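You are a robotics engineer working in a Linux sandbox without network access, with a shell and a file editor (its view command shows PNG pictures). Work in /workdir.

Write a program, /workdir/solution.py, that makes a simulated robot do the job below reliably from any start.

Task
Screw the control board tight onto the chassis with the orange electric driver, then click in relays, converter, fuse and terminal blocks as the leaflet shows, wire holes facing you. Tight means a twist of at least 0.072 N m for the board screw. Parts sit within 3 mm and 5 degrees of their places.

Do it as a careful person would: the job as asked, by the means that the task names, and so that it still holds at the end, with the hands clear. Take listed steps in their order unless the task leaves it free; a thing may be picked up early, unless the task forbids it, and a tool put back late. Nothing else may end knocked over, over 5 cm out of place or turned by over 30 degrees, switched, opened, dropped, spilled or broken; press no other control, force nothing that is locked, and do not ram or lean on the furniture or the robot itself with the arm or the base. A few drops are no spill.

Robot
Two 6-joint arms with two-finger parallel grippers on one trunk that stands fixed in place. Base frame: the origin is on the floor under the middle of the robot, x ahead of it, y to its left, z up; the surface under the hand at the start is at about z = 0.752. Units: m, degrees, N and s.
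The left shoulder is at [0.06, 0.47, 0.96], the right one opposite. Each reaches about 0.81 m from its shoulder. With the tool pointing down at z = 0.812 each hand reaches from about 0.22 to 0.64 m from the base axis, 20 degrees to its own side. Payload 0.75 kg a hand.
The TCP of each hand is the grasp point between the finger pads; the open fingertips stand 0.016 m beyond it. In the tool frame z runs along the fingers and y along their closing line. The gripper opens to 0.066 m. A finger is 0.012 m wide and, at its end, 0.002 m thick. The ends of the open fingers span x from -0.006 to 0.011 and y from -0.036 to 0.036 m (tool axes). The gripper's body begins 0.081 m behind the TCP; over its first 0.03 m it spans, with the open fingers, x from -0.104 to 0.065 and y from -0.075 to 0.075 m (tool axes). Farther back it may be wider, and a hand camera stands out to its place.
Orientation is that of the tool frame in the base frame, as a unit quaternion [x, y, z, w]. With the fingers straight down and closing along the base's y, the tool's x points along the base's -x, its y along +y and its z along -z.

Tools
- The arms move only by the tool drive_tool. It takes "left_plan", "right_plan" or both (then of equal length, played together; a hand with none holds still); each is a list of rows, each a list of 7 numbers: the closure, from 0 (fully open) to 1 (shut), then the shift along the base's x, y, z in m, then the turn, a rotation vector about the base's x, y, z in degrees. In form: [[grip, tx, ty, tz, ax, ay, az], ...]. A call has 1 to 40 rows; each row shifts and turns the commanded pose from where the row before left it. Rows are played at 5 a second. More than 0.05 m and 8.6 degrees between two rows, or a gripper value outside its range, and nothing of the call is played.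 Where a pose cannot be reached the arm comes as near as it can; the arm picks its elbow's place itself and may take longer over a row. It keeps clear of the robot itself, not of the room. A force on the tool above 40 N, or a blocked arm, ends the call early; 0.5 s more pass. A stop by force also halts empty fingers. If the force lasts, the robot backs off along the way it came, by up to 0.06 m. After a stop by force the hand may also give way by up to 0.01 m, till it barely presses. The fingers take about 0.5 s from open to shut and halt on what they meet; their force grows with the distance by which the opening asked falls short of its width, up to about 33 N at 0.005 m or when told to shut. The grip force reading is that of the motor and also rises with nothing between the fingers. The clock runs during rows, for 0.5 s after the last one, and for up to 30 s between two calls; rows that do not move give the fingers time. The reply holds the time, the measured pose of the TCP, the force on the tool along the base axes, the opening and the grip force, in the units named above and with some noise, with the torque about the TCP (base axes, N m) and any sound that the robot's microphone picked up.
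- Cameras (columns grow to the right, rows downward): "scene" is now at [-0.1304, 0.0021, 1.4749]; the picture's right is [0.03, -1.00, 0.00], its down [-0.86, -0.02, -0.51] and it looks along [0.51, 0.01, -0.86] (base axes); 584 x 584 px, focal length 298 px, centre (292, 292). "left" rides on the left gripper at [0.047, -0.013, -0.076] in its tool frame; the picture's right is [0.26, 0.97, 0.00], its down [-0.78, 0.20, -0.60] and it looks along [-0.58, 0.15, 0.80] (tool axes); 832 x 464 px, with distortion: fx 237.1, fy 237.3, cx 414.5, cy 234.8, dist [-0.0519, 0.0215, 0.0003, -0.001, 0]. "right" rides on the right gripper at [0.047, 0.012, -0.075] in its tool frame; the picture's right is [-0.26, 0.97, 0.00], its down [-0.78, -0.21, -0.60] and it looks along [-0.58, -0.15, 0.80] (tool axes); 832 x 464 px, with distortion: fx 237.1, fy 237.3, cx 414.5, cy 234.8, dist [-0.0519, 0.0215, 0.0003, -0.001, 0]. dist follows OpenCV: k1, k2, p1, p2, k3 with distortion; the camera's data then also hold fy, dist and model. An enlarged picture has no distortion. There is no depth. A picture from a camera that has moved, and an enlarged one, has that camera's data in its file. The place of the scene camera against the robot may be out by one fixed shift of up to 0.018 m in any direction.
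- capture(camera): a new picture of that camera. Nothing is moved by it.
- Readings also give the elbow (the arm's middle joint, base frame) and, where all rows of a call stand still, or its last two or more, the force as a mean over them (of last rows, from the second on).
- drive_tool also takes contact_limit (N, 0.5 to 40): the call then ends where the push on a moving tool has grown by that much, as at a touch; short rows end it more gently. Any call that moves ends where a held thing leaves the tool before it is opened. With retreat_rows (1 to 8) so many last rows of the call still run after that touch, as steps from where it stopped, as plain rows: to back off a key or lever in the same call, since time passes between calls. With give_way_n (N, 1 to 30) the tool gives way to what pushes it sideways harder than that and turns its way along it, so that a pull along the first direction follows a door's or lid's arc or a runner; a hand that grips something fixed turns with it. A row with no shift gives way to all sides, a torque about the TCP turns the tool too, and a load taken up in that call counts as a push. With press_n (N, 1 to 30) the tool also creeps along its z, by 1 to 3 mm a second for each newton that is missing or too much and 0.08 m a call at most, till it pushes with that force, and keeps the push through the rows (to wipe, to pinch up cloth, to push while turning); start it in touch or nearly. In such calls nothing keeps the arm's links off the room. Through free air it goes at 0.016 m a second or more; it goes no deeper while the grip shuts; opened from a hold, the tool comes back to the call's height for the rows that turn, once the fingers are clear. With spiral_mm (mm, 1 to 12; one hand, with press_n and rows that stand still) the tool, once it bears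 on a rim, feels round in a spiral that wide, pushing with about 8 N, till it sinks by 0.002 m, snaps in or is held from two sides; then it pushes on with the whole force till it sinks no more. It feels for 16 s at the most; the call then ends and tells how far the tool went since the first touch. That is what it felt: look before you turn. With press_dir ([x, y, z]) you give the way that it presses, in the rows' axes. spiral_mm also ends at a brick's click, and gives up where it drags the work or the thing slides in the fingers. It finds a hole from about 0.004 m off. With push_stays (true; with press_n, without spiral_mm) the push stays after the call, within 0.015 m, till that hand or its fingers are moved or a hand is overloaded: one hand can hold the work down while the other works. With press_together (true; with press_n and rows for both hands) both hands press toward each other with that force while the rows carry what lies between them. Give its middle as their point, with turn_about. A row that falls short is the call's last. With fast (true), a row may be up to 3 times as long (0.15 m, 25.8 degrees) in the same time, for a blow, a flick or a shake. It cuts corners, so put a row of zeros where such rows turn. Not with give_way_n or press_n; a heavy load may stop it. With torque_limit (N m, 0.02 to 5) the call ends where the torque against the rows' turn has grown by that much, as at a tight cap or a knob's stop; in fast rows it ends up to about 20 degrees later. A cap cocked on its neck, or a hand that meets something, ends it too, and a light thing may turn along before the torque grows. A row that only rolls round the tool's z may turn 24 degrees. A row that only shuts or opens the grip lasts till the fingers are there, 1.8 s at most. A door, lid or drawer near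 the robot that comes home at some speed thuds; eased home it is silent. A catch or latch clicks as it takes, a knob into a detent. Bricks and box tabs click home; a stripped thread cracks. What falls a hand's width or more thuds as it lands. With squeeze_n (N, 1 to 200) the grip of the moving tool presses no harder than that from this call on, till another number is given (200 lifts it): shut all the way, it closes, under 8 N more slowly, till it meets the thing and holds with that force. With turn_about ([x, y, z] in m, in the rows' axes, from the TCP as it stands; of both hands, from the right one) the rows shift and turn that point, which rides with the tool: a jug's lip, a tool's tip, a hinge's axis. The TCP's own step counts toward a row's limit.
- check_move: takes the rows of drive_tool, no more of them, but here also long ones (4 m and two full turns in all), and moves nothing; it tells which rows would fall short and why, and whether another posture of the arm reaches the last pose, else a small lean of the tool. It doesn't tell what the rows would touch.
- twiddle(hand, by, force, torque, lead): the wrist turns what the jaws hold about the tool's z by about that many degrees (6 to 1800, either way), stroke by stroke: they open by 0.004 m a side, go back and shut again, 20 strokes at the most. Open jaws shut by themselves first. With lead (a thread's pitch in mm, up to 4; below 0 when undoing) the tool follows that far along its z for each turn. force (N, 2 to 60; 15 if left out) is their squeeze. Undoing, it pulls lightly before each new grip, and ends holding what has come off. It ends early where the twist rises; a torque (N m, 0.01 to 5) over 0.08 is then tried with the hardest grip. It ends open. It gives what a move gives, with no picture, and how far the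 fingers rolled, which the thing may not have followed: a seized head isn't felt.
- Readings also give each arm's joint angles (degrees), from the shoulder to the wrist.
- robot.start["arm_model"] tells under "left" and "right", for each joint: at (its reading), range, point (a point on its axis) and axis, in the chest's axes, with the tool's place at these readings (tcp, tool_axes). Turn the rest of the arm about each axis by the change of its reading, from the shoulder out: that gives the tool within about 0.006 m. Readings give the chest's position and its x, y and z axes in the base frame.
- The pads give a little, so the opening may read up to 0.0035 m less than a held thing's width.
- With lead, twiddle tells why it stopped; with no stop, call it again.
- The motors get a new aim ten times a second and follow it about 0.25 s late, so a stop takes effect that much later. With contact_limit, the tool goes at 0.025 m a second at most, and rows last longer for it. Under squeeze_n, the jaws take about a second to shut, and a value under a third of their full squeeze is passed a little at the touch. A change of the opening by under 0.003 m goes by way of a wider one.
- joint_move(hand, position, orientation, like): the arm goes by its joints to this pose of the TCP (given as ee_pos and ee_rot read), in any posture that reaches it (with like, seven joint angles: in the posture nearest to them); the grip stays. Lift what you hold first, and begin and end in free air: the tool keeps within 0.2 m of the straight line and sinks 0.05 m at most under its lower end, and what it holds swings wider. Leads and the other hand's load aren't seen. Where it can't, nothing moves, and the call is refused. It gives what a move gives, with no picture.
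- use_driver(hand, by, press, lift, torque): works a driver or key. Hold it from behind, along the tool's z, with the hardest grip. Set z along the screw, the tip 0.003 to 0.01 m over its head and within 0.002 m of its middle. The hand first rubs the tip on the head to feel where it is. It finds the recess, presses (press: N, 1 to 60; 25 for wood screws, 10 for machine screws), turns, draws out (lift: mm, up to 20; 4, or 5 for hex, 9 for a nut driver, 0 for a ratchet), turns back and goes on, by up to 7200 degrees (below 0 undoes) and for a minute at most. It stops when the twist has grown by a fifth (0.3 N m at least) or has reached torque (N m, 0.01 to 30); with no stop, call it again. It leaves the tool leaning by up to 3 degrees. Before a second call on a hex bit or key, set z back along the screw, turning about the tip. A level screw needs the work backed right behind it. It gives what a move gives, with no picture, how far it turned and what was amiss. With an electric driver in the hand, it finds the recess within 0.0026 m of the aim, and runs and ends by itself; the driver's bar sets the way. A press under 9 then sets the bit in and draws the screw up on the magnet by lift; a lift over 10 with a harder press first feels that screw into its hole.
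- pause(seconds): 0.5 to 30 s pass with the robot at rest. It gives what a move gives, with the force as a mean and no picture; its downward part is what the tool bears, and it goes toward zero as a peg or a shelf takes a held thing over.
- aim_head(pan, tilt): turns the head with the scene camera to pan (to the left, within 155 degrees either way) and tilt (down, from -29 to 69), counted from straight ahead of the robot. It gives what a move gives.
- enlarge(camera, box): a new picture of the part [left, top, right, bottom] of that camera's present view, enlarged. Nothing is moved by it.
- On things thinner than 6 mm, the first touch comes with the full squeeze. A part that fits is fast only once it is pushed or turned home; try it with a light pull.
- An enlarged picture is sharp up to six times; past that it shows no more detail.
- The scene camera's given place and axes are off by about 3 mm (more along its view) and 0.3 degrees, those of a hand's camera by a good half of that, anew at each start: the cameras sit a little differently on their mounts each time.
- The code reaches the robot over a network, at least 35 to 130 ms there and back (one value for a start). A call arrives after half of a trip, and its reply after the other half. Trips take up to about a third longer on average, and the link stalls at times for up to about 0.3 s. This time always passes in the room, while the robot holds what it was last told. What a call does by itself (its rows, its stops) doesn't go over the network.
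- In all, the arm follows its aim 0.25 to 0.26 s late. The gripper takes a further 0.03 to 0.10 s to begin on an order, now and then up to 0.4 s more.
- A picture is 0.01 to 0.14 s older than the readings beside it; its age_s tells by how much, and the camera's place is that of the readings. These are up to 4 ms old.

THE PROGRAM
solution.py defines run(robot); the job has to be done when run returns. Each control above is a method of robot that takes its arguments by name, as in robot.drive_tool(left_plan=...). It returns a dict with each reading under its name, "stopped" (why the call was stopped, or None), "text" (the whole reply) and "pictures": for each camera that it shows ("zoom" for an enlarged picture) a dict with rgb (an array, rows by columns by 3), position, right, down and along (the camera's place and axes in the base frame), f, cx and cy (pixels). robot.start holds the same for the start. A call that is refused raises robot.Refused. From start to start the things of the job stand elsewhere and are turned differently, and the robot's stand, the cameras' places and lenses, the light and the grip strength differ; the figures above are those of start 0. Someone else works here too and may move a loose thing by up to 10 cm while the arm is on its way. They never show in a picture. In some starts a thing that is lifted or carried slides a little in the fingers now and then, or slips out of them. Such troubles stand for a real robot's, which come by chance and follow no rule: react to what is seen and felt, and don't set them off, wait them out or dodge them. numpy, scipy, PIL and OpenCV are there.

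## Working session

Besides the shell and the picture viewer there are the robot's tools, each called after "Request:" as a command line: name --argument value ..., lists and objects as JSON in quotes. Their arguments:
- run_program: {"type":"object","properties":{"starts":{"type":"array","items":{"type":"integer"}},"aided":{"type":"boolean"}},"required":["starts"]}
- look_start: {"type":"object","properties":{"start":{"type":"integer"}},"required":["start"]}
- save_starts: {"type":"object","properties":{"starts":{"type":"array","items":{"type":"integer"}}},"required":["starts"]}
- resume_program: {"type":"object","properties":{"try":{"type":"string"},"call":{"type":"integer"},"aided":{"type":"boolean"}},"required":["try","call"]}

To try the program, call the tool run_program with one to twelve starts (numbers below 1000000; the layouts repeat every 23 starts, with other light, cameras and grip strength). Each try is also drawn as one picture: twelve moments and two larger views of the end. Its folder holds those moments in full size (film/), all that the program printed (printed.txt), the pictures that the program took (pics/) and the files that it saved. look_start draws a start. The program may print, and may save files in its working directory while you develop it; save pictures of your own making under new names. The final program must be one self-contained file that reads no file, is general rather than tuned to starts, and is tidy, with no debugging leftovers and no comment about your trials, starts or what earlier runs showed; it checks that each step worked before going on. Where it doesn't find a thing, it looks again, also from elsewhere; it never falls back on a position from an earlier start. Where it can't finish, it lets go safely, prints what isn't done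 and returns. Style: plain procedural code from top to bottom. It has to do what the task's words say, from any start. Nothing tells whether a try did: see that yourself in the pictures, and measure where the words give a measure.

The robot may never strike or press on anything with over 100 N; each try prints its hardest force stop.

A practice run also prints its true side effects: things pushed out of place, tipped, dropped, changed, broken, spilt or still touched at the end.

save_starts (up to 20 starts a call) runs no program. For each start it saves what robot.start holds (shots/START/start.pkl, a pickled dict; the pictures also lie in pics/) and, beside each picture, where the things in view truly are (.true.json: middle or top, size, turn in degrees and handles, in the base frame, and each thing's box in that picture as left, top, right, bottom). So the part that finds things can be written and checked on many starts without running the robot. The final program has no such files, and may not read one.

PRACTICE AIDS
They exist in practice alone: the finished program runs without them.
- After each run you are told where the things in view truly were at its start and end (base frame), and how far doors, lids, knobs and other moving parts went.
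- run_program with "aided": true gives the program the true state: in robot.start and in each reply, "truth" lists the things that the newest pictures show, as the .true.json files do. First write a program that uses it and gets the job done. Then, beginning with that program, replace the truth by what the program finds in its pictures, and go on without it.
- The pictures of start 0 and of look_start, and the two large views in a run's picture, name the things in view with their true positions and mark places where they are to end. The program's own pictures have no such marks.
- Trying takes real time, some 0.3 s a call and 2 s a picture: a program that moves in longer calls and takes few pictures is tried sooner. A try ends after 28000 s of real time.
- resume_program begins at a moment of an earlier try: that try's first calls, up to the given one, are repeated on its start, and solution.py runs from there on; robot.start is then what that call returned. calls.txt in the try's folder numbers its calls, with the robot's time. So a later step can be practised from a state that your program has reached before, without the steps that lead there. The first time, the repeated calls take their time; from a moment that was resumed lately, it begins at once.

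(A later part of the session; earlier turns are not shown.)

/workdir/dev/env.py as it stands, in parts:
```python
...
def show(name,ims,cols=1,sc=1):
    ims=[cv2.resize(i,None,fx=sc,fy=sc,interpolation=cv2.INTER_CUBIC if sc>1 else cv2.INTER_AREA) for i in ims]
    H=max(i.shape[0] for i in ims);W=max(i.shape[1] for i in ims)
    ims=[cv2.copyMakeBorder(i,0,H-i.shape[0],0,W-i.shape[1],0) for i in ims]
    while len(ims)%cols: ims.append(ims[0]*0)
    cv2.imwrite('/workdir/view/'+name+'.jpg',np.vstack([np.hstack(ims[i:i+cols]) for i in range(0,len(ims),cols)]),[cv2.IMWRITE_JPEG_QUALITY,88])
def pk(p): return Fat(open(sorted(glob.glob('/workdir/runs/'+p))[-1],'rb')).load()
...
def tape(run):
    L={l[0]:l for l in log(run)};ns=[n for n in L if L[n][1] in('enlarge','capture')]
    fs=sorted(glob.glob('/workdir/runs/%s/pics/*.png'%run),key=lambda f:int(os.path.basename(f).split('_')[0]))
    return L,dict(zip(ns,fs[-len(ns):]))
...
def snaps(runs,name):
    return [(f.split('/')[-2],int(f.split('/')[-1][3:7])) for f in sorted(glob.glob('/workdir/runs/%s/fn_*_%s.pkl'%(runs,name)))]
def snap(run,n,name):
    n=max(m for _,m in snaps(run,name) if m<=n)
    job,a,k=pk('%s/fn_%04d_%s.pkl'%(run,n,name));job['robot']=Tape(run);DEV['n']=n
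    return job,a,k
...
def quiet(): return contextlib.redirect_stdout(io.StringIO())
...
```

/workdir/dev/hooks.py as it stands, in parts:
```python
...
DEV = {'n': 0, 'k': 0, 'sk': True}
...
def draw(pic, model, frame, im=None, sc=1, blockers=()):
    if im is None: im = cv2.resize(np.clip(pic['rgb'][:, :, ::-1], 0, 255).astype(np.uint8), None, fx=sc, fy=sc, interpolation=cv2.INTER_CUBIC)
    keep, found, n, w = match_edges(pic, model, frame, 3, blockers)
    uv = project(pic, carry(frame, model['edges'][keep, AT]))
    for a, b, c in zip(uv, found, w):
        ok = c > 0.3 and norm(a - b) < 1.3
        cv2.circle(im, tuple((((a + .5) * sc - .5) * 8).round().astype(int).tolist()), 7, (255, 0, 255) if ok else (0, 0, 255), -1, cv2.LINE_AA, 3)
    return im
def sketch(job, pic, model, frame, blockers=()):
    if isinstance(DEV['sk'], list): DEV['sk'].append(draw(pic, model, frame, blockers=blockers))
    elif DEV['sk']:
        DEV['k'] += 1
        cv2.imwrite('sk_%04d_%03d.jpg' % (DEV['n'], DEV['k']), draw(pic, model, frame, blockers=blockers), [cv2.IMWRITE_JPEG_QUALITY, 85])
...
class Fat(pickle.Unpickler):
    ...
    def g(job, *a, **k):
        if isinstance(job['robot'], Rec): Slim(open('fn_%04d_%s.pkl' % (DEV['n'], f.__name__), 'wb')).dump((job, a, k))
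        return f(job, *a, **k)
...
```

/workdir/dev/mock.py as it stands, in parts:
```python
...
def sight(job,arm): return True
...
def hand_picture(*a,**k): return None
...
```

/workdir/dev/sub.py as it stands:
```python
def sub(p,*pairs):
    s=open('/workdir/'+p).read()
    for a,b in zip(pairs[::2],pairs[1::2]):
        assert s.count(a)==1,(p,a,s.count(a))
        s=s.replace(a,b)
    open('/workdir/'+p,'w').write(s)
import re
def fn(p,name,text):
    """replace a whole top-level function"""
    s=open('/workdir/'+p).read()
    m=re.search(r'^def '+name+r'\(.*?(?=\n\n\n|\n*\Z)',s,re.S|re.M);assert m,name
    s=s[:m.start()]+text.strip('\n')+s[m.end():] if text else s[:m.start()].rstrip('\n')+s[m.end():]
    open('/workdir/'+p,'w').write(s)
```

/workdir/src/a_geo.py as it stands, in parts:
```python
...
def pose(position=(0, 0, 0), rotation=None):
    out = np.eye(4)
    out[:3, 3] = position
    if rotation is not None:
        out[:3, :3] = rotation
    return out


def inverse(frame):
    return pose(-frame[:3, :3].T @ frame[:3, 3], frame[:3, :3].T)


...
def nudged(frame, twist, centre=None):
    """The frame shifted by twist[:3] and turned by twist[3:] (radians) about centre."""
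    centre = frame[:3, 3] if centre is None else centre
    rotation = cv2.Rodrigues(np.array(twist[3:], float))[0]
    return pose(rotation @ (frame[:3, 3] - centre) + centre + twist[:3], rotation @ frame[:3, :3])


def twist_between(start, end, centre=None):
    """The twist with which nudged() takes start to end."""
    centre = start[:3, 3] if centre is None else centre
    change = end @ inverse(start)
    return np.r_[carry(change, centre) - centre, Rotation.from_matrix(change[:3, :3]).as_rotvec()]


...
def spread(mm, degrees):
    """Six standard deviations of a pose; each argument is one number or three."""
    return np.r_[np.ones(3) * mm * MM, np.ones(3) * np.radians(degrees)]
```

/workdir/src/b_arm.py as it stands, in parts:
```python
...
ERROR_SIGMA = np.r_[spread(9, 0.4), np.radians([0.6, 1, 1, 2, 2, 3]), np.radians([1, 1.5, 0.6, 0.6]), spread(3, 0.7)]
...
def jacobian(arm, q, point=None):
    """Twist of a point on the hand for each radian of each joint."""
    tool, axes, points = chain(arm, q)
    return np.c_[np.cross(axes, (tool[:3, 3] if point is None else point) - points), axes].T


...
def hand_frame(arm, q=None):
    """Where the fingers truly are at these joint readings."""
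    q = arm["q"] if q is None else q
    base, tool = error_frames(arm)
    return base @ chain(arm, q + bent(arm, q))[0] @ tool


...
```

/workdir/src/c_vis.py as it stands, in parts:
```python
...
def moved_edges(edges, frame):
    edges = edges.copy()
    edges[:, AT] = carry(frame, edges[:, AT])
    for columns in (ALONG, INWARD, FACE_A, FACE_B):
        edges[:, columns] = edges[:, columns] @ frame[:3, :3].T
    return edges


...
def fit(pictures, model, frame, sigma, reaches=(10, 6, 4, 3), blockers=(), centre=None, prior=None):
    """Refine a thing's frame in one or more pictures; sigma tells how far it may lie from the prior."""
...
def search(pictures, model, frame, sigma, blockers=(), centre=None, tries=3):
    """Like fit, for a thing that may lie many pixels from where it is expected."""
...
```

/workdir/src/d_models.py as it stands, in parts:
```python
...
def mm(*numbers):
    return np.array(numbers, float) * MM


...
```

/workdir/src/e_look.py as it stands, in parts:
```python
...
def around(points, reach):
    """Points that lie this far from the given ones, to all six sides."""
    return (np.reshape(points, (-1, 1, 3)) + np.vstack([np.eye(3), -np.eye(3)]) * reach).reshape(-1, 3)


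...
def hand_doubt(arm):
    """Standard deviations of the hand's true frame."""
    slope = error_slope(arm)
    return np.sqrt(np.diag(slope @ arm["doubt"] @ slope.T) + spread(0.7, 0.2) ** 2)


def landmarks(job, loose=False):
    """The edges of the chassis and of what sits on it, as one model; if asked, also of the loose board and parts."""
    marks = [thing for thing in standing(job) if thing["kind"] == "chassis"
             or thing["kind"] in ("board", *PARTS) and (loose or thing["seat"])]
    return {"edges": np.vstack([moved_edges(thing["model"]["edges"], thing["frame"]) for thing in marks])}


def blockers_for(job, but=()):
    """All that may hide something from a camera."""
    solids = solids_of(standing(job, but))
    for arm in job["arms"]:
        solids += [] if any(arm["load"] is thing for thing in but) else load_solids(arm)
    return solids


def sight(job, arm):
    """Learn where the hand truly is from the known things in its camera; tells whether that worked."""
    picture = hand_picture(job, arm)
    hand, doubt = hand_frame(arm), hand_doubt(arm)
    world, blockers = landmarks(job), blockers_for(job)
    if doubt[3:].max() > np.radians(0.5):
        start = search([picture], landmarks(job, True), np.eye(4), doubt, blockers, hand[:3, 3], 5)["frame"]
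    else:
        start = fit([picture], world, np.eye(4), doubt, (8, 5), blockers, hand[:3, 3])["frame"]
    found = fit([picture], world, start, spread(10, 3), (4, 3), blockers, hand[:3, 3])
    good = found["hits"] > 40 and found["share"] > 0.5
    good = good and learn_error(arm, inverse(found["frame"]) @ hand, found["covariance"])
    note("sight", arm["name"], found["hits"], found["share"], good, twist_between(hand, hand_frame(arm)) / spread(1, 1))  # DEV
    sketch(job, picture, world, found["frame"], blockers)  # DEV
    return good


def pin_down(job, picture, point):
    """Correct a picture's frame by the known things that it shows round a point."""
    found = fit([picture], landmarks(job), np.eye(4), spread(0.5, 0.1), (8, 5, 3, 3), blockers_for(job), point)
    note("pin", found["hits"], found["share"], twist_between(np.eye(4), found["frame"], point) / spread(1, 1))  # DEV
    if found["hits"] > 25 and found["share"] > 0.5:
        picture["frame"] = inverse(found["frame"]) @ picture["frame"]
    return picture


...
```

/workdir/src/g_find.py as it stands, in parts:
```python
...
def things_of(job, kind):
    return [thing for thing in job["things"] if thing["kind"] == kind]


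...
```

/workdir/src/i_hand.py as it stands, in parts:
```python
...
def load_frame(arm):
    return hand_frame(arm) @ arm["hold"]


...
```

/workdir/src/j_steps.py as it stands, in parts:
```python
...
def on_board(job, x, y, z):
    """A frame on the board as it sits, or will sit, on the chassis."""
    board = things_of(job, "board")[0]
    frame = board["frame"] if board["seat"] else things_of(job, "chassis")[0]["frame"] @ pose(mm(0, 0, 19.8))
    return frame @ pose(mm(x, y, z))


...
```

```bash
cd /workdir; cat > /tmp/a.py <<'E'
exec(open('/workdir/dev/env.py').read())
run='022_start0';L=tape(run)[0]
for n in range(801,811):
    r=L[n][3]
    if 'right_ee_pos' in r: print(n,r['right_joint angles'],r['right_contact_force'],r['left_contact_force'])
job,(arm,w),_=snap(run,806,'measure_load');DEV['n']=807
p=hand_picture(job,w,around(load_frame(arm)[:3,3],.03),1100)
im=draw(p,landmarks(job),np.eye(4),blockers=blockers_for(job))
show('a',[cv2.imread(glob.glob('runs/%s/sk_0804*'%run)[0]),im],2,1.1)
E
python3 /tmp/a.py
```

```text
801 [-34.9, -28.4, 0.0, 111.5, 0.1, 86.4, -0.3] [0.0, -1.3, -1.1] [4.8, -1.4, -1.7]
802 [-34.9, -28.4, 0.0, 111.4, 0.1, 86.5, -0.3] [-0.1, -0.4, -1.5] [-4.1, 3.8, 0.0]
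803 [26.0, 4.5, 0.0, 130.8, 56.9, 30.0, -90.3] [0.8, -0.8, 1.8] [-3.9, 3.8, 1.1]
805 [26.0, 4.5, 0.0, 130.8, 56.9, 29.9, -90.3] [-0.2, -0.2, 1.1] [0.3, -0.4, 0.0]
810 [26.0, 4.6, 0.0, 130.9, 56.9, 29.9, -90.3] [0.4, -0.2, 1.3] [-3.9, 4.6, 0.9]
```

View /workdir/view/a.jpg

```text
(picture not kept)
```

```bash
cd /workdir; cat > /tmp/a.py <<'E'
exec(open('/workdir/dev/env.py').read())
run='022_start0';L=tape(run)[0]
def wide(job,w,p):
    h=hand_frame(w);f=search([p],landmarks(job),np.eye(4),spread(3,1.5),blockers_for(job),h[:3,3],12)
    f=fit([p],landmarks(job),f['frame'],spread(20,5),(8,6,4,3),blockers_for(job),h[:3,3])
    tw=twist_between(h,inverse(f['frame'])@h);J=jacobian(w,w['q'])
    print(DEV['n'],f['hits'],round(f['share'],2),'q',w['q'],'dq',np.degrees(np.linalg.solve(J,tw)),'tool',np.degrees(h[:3,:3].T@tw[3:]),'g',h[2,:3])
job,(arm,w),_=snap(run,806,'measure_load');DEV['n']=807
wide(job,w,hand_picture(job,w,around(load_frame(arm)[:3,3],.03),1100))
for n in (734,803):
    job,(w,),_=snap(run,n,'sight');wide(job,w,hand_picture(job,w))
# roll of every sighting against the tool's y-gravity
out=[]
jobE,_=pk(run+'/job_*end.pkl')
for _,n in snaps(run,'sight'):
    job,(w,),_=snap(run,n,'sight')
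    with quiet(): ok=sight(job,w)
    if ok:
        h=hand_frame(w);e=dict(jobE['arms'][w['name']=='right'],rest=np.eye(4));tw=twist_between(hand_frame(e,w['q']),h)
        out.append((w['name'][0],round(h[2,1],2),round(h[2,0],2),round(np.degrees(h[:3,2]@tw[3:]),1)))
for a in 'lr': print(a,' '.join('%.2f/%.2f:%.1f'%o[1:] for o in sorted(out) if o[0]==a))
E
python3 /tmp/a.py
```

```text
808 60 0.29 q [ 26.1    4.42 130.86  56.97  29.95 -90.28] dq [ -0.14  -0.83  -3.16 -11.36   2.76  10.68] tool [-0.51  2.83 -0.77] g [-0.58  0.   -0.79]
735 143 0.45 q [ 38.96  46.72  62.55   7.04  67.12 -53.4 ] dq [ 0.18  0.05 -0.23 -0.44  0.3   0.52] tool [0.11 0.4  0.14] g [-0.13  0.   -0.99]
804 107 0.79 q [ 26.1    4.4  130.82  56.98  29.97 -90.29] dq [-0.05 -0.32 -0.13 -0.82  0.26  0.89] tool [0.02 0.08 0.03] g [-0.58  0.   -0.81]
l -0.12/-0.67:0.0 -0.02/0.52:0.0 -0.01/-0.58:-0.0 -0.01/-0.38:-0.0 -0.01/0.60:0.0 -0.01/0.61:0.0 -0.01/0.71:0.0 -0.00/-0.59:-0.0 0.00/-0.59:0.0 -0.00/-0.59:0.0 0.00/-0.59:0.1 -0.00/-0.58:-0.0 -0.00/-0.39:0.0 -0.00/-0.38:-0.1 -0.00/-0.38:-0.0 -0.00/-0.01:0.0 0.00/0.70:-0.1
r -0.01/-0.71:-0.0 -0.01/-0.70:-0.0 -0.00/-0.76:0.1 -0.00/-0.75:-0.0 -0.00/-0.72:-0.1 -0.00/-0.59:-0.1 -0.00/-0.58:0.0 0.00/-0.58:0.0 -0.00/-0.50:-0.1 0.00/-0.50:0.0 0.00/-0.50:-0.0 0.00/-0.14:0.0 0.00/-0.13:-0.0 0.01/-0.58:0.0
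```

```bash
cd /workdir; cat > /tmp/a.py <<'E'
exec(open('/workdir/dev/env.py').read())
run='022_start0';L,P=tape(run)
job,(arm,w),_=snap(run,806,'measure_load');W=landmarks(job);B=blockers_for(job)
for n in (804,808,812,896):
  DEV['n']=n-1;p=hand_picture(job,w,None);h=hand_frame(w);res=[]
  for j in range(6):
    for d in np.arange(-5,5.1,.5):
        p['frame']=hand_frame(w,w['q']+np.eye(6)[j]*d)@w['mount']
        f=fit([p],W,np.eye(4),spread(2,.5),(8,5,3),B,h[:3,3]);res.append((f['hits'],round(f['share'],2),j,d,inverse(f['frame'])@p['frame']))
  res.sort(key=lambda r:-r[0]);print(n,L[n][2],p['f'],p['centre'],[r[:4] for r in res[:3]])
  p['frame']=res[0][4];f=fit([p],W,np.eye(4),spread(20,5),(8,5,3,3),B,h[:3,3]);tw=twist_between(h,inverse(f['frame'])@p['frame']@inverse(w['mount']))
  print('  ',f['hits'],f['share'],'dq',np.degrees(np.linalg.solve(jacobian(w,w['q']),tw)),'tool',h[:3,:3].T@tw[:3]*1000,np.degrees(h[:3,:3].T@tw[3:]))
E
python3 /tmp/a.py | sed 's/np.float64//g'
```

```text
804 {'camera': 'right', 'box': [0, 0, 832, 464]} 228.4 [413.1 232.8] [(177, 0.57, 4, (-2.0)), (169, 0.61, 4, (-1.5)), (149, 0.42, 3, (1.0))]
   77 0.6470588235294118 dq [  2.18  -3.71  -0.42 -11.94  -1.02  13.99] tool [ -5.36   4.05 -13.3 ] [1.94 3.13 0.1 ]
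808 {'camera': 'right', 'box': [325.16, 151.6, 504.49, 251.61]} 1079.5 [413.1 383.2] [(110, 0.29, 3, (0.5)), (102, 0.32, 0, (0.0)), (102, 0.32, 1, (0.0))]
   114 0.3285302593659942 dq [-0.32  0.39 -0.22  0.82  0.41 -0.87] tool [-0.24 -1.1   0.83] [-0.3  -0.3   0.17]
812 {'camera': 'right', 'box': [321.64, 156.89, 500.97, 256.9]} 1080.5 [429.9 358.8] [(121, 0.32, 3, (0.5)), (111, 0.28, 4, (0.5)), (95, 0.31, 0, (0.0))]
   112 0.37209302325581395 dq [-0.64  0.58 -0.79 -0.22  1.27 -0.32] tool [-0.61 -2.35  0.27] [-0.77 -0.07 -0.08]
896 {'camera': 'right', 'box': [325.84, 155.37, 505.18, 255.39]} 1080.5 [410.1 365.9] [(116, 0.31, 3, (0.5)), (90, 0.2, 0, (0.5)), (82, 0.28, 5, (-1.0))]
   54 0.6666666666666666 dq [-0.78  0.29 -0.83 -1.07  1.37  0.34] tool [-0.4  -3.26 -1.41] [-0.61  0.11 -0.18]
```

```bash
cd /workdir; cat > /tmp/e.py <<'E'
exec(open('/workdir/dev/sub.py').read())
sub('src/e_look.py','''    return {"edges": np.vstack([moved_edges(thing["model"]["edges"], thing["frame"]) for thing in marks])}''',
'''    return {"edges": np.vstack([moved_edges(thing["model"]["edges"], thing["frame"]) for thing in marks]),
            "solids": blockers_for(job)}''',
'''    world, blockers = landmarks(job), blockers_for(job)
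''','''    world = landmarks(job)
''','np.eye(4), doubt, blockers, hand[:3, 3], 5)','np.eye(4), doubt, (), hand[:3, 3], 5)','(8, 5), blockers, hand[:3, 3])','(8, 5), (), hand[:3, 3])','(4, 3), blockers, hand[:3, 3])','(4, 3), (), hand[:3, 3])',
'sketch(job, picture, world, found["frame"], blockers)','sketch(job, picture, world, found["frame"])','(8, 5, 3, 3), blockers_for(job), point)','(8, 5, 3, 3), (), point)')
E
python3 /tmp/e.py; sed -i 's/;B=blockers_for(job)/;B=()/' /tmp/a.py; python3 /tmp/a.py | sed 's/np.float64//g'
```

```text
804 {'camera': 'right', 'box': [0, 0, 832, 464]} 228.4 [413.1 232.8] [(215, 0.45, 4, (-1.0)), (214, 0.45, 0, (-1.0)), (214, 0.44, 1, (0.5))]
   243 0.4979508196721312 dq [ 0.07 -2.42 -0.92 -8.64  1.51  9.07] tool [ -2.8   -0.62 -12.37] [0.26 1.95 0.1 ]
808 {'camera': 'right', 'box': [325.16, 151.6, 504.49, 251.61]} 1079.5 [413.1 383.2] [(167, 0.4, 5, (1.0)), (159, 0.38, 4, (-0.5)), (150, 0.36, 0, (-0.5))]
   154 0.36666666666666664 dq [-1.02 -0.81 -0.27 -2.26  1.69  1.95] tool [ 1.01 -1.98 -6.25] [-0.5   0.32  0.34]
812 {'camera': 'right', 'box': [321.64, 156.89, 500.97, 256.9]} 1080.5 [429.9 358.8] [(166, 0.41, 4, (-0.5)), (161, 0.39, 5, (0.5)), (160, 0.39, 5, (1.0))]
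   157 0.38765432098765434 dq [-0.45 -0.31 -0.36 -1.29  0.5   1.54] tool [-0.47 -2.82 -2.85] [0.12 0.16 0.49]
896 {'camera': 'right', 'box': [325.84, 155.37, 505.18, 255.39]} 1080.5 [410.1 365.9] [(158, 0.37, 4, (-0.5)), (146, 0.36, 4, (-1.0)), (145, 0.34, 5, (0.5))]
   157 0.36682242990654207 dq [-1.27 -0.89 -0.43 -2.85  2.    1.98] tool [ 1.23 -3.17 -7.33] [-0.53  0.43 -0.02]
```

```bash
cd /workdir; cat > /tmp/a.py <<'E'
exec(open('/workdir/dev/env.py').read())
run='022_start0';L,P=tape(run);ims=[]
for n in (803,734):
  job,(w,),_=snap(run,n,'sight');W=landmarks(job);p=hand_picture(job,w);h=hand_frame(w)
  f=search([p],W,np.eye(4),spread(8,1.5),(),h[:3,3],25)
  for _ in range(3): f=fit([p],W,f['frame'],spread(30,5),(12,8,5,3,3),(),h[:3,3])
  tw=twist_between(h,inverse(f['frame'])@h)
  print(n,f['hits'],f['share'],w['q'],'dq',np.degrees(np.linalg.solve(jacobian(w,w['q']),tw)),'tool',h[:3,:3].T@tw[:3]*1000,np.degrees(h[:3,:3].T@tw[3:]),'base',tw/spread(1,1))
  print(w['error']/ERROR_SIGMA, twist_between(np.eye(4),w['rest'])/spread(1,1), hand_doubt(w)/spread(1,1))
  ims.append(draw(p,W,f['frame']))
show('a',ims,2,1.1)
E
python3 /tmp/a.py | sed 's/np.float64//g'; grep "sight right" runs/019_start0/out.txt | head -8
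```

```text
803 309 0.6217303822937625 [ 26.1    4.4  130.82  56.98  29.97 -90.29] dq [ 0.47 -0.54 -0.48 -2.84  0.06  3.35] tool [-2.22  0.33 -2.25] [0.21 0.69 0.07] base [-0.13  0.56  3.14 -0.69  0.12 -0.18]
[-0.58 -0.66 -0.04  0.14 -0.68  0.01 -0.18  0.32 -0.01 -0.2  -0.5   0.05 -0.04 -0.09  0.05 -0.08  0.23  0.03 -0.06 -0.17  0.09 -0.12] [ 0.69 -0.19 -0.09  0.04 -0.02  0.03] [0.79 0.75 0.77 0.22 0.23 0.21]
734 246 0.5168067226890757 [ 38.96  46.72  62.55   7.04  67.12 -53.4 ] dq [ 0.09 -0.03 -0.1  -0.33  0.27  0.26] tool [ 0.28  0.3  -0.63] [0.05 0.33 0.02] base [-0.3  -0.36  0.59 -0.33 -0.04 -0.03]
[-0.61 -0.67  0.05  0.13 -0.66 -0.01 -0.18  0.49 -0.11 -0.21 -0.5   0.04 -0.1  -0.09  0.04 -0.13  0.22  0.   -0.01 -0.19  0.11 -0.08] [ 0.09 -0.04  0.03  0.02  0.    0.04] [0.74 0.75 0.74 0.22 0.22 0.21]
[19] sight right 151 0.799 True [-2.57 -4.47 -0.52  0.37 -1.15 -0.12]
[21] sight right 134 0.684 True [ 0.54 -0.83  0.8  -0.41 -0.24 -0.08]
[23] sight right 160 0.544 True [ 0.2  -0.6  -0.68 -0.16 -0.16  0.12]
[25] sight right 158 0.845 True [-0.11 -0.6  -0.04  0.11  0.13 -0.05]
[49] sight right 66 1 True [ 0.46  0.18  0.16 -0.   -0.02 -0.05]
[71] sight right 81 0.659 True [ 0.43 -0.65 -0.33 -0.04 -0.09 -0.05]
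[85] sight right 146 0.734 True [ 0.17  0.21 -0.18 -0.04  0.06  0.01]
[105] sight right 85 0.455 False [-0.  0.  0. -0.  0. -0.]
```

View /workdir/view/a.jpg

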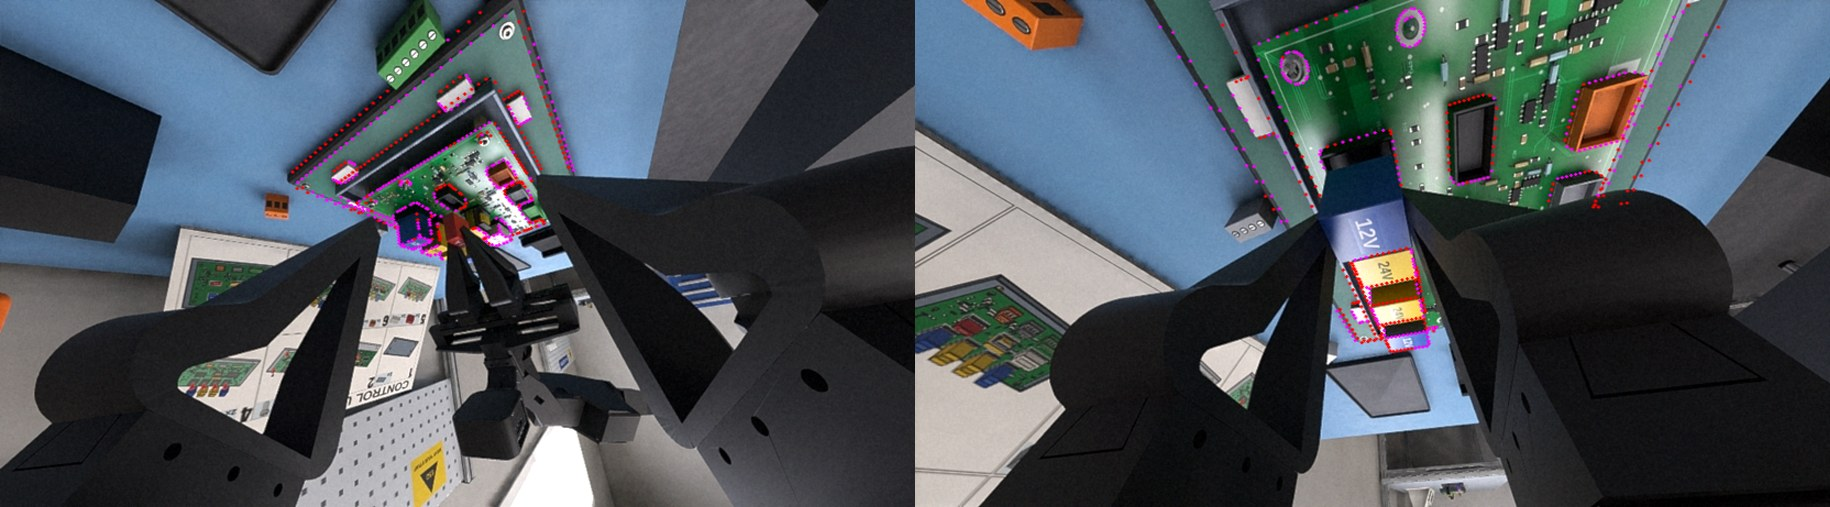

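```bash
cd /workdir; cat > /tmp/a.py <<'E'
exec(open('/workdir/dev/env.py').read())
run='022_start0';L,P=tape(run);ims=[]
rng=np.random.default_rng(0)
for n in (803,734):
  job,(w,),_=snap(run,n,'sight');W=landmarks(job);p=hand_picture(job,w);h=hand_frame(w);c=on_board(job,0,-60,0)[:3,3];res=[]
  for i in range(40):
    F=nudged(np.eye(4),rng.normal(size=6)*spread(3,2.5),c)
    for _ in range(2): f=fit([p],W,F,spread(30,5),(12,8,5,3),(),c);F=f['frame']
    res.append(f)
  res.sort(key=lambda f:-f['hits']);print([f['hits'] for f in res[:12]]);f=res[0]
  tw=twist_between(h,inverse(f['frame'])@h)
  print(n,f['hits'],f['share'],w['q'],'dq',np.degrees(np.linalg.solve(jacobian(w,w['q']),tw)),'tool',h[:3,:3].T@tw[:3]*1000,np.degrees(h[:3,:3].T@tw[3:]),'base',tw/spread(1,1))
  ims.append(draw(p,W,f['frame']))
  print([(s,fit([dict(p,f=p['f']*s)],W,f['frame'],spread(30,5),(8,5,4,3,3),(),c)['hits']) for s in (.96,.98,1,1.02,1.04)])
print(w['gains'],twist_between(things_of(job,'chassis')[0]['frame']@pose(mm(0,0,19.8)),on_board(job,0,0,0))/spread(1,1))
show('a',ims,2,1.1)
E
python3 /tmp/a.py | sed 's/np.float64//g'
```

```text
[313, 312, 312, 311, 311, 311, 311, 311, 311, 311, 311, 310]
803 313 0.6297786720321932 [ 26.1    4.4  130.82  56.98  29.97 -90.29] dq [ 0.54 -0.59 -0.43 -2.87 -0.04  3.45] tool [-2.25  0.55 -2.27] [0.27 0.71 0.09] base [-0.33  0.65  3.17 -0.72  0.09 -0.23]
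[(0.96, 299), (0.98, 306), (1, 308), (1.02, 292), (1.04, 276)]
[247, 247, 246, 246, 246, 245, 245, 245, 245, 245, 245, 245]
734 247 0.5189075630252101 [ 38.96  46.72  62.55   7.04  67.12 -53.4 ] dq [ 0.1  -0.04 -0.07 -0.33  0.24  0.27] tool [ 0.29  0.3  -0.6 ] [0.06 0.32 0.02] base [-0.3  -0.36  0.56 -0.32 -0.06 -0.03]
[(0.96, 219), (0.98, 228), (1, 238), (1.02, 239), (1.04, 226)]
[1.13 1.1  1.07] [ 0.12 -0.41  0.32  0.02 -0.12 -0.06]
```

```bash
cd /workdir; cat > /tmp/a.py <<'E'
exec(open('/workdir/dev/env.py').read())
run='022_start0';L,P=tape(run);ims=[]
job,(w,),_=snap(run,803,'sight');W=landmarks(job);p=hand_picture(job,w);h=hand_frame(w);c=on_board(job,0,-60,0)[:3,3]
f=search([p],W,np.eye(4),spread(8,1.5),(),h[:3,3],25)
for _ in range(3): f=fit([p],W,f['frame'],spread(30,5),(12,8,5,3,3),(),h[:3,3])
ims.append(draw(p,W,f['frame'],sc=3)[:760,700:1640])
DEV['n']=807;p=hand_picture(job,w);g=fit([p],W,f['frame'],spread(30,5),(20,12,8,5,3,3),(),c);print(g['hits'],g['share'],twist_between(f['frame'],g['frame'],c)/spread(1,1),twist_between(np.eye(4),g['frame'],c)/spread(1,1))
ims.append(draw(p,W,g['frame'],sc=1.3))
show('a',ims,2,1)
E
python3 /tmp/a.py | sed 's/np.float64//g'
```

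```text
257 0.5468085106382978 [ 0.82  1.49 -0.72 -0.18 -0.06 -0.07] [ 0.8   2.46 -2.25  0.51 -0.18  0.11]
```

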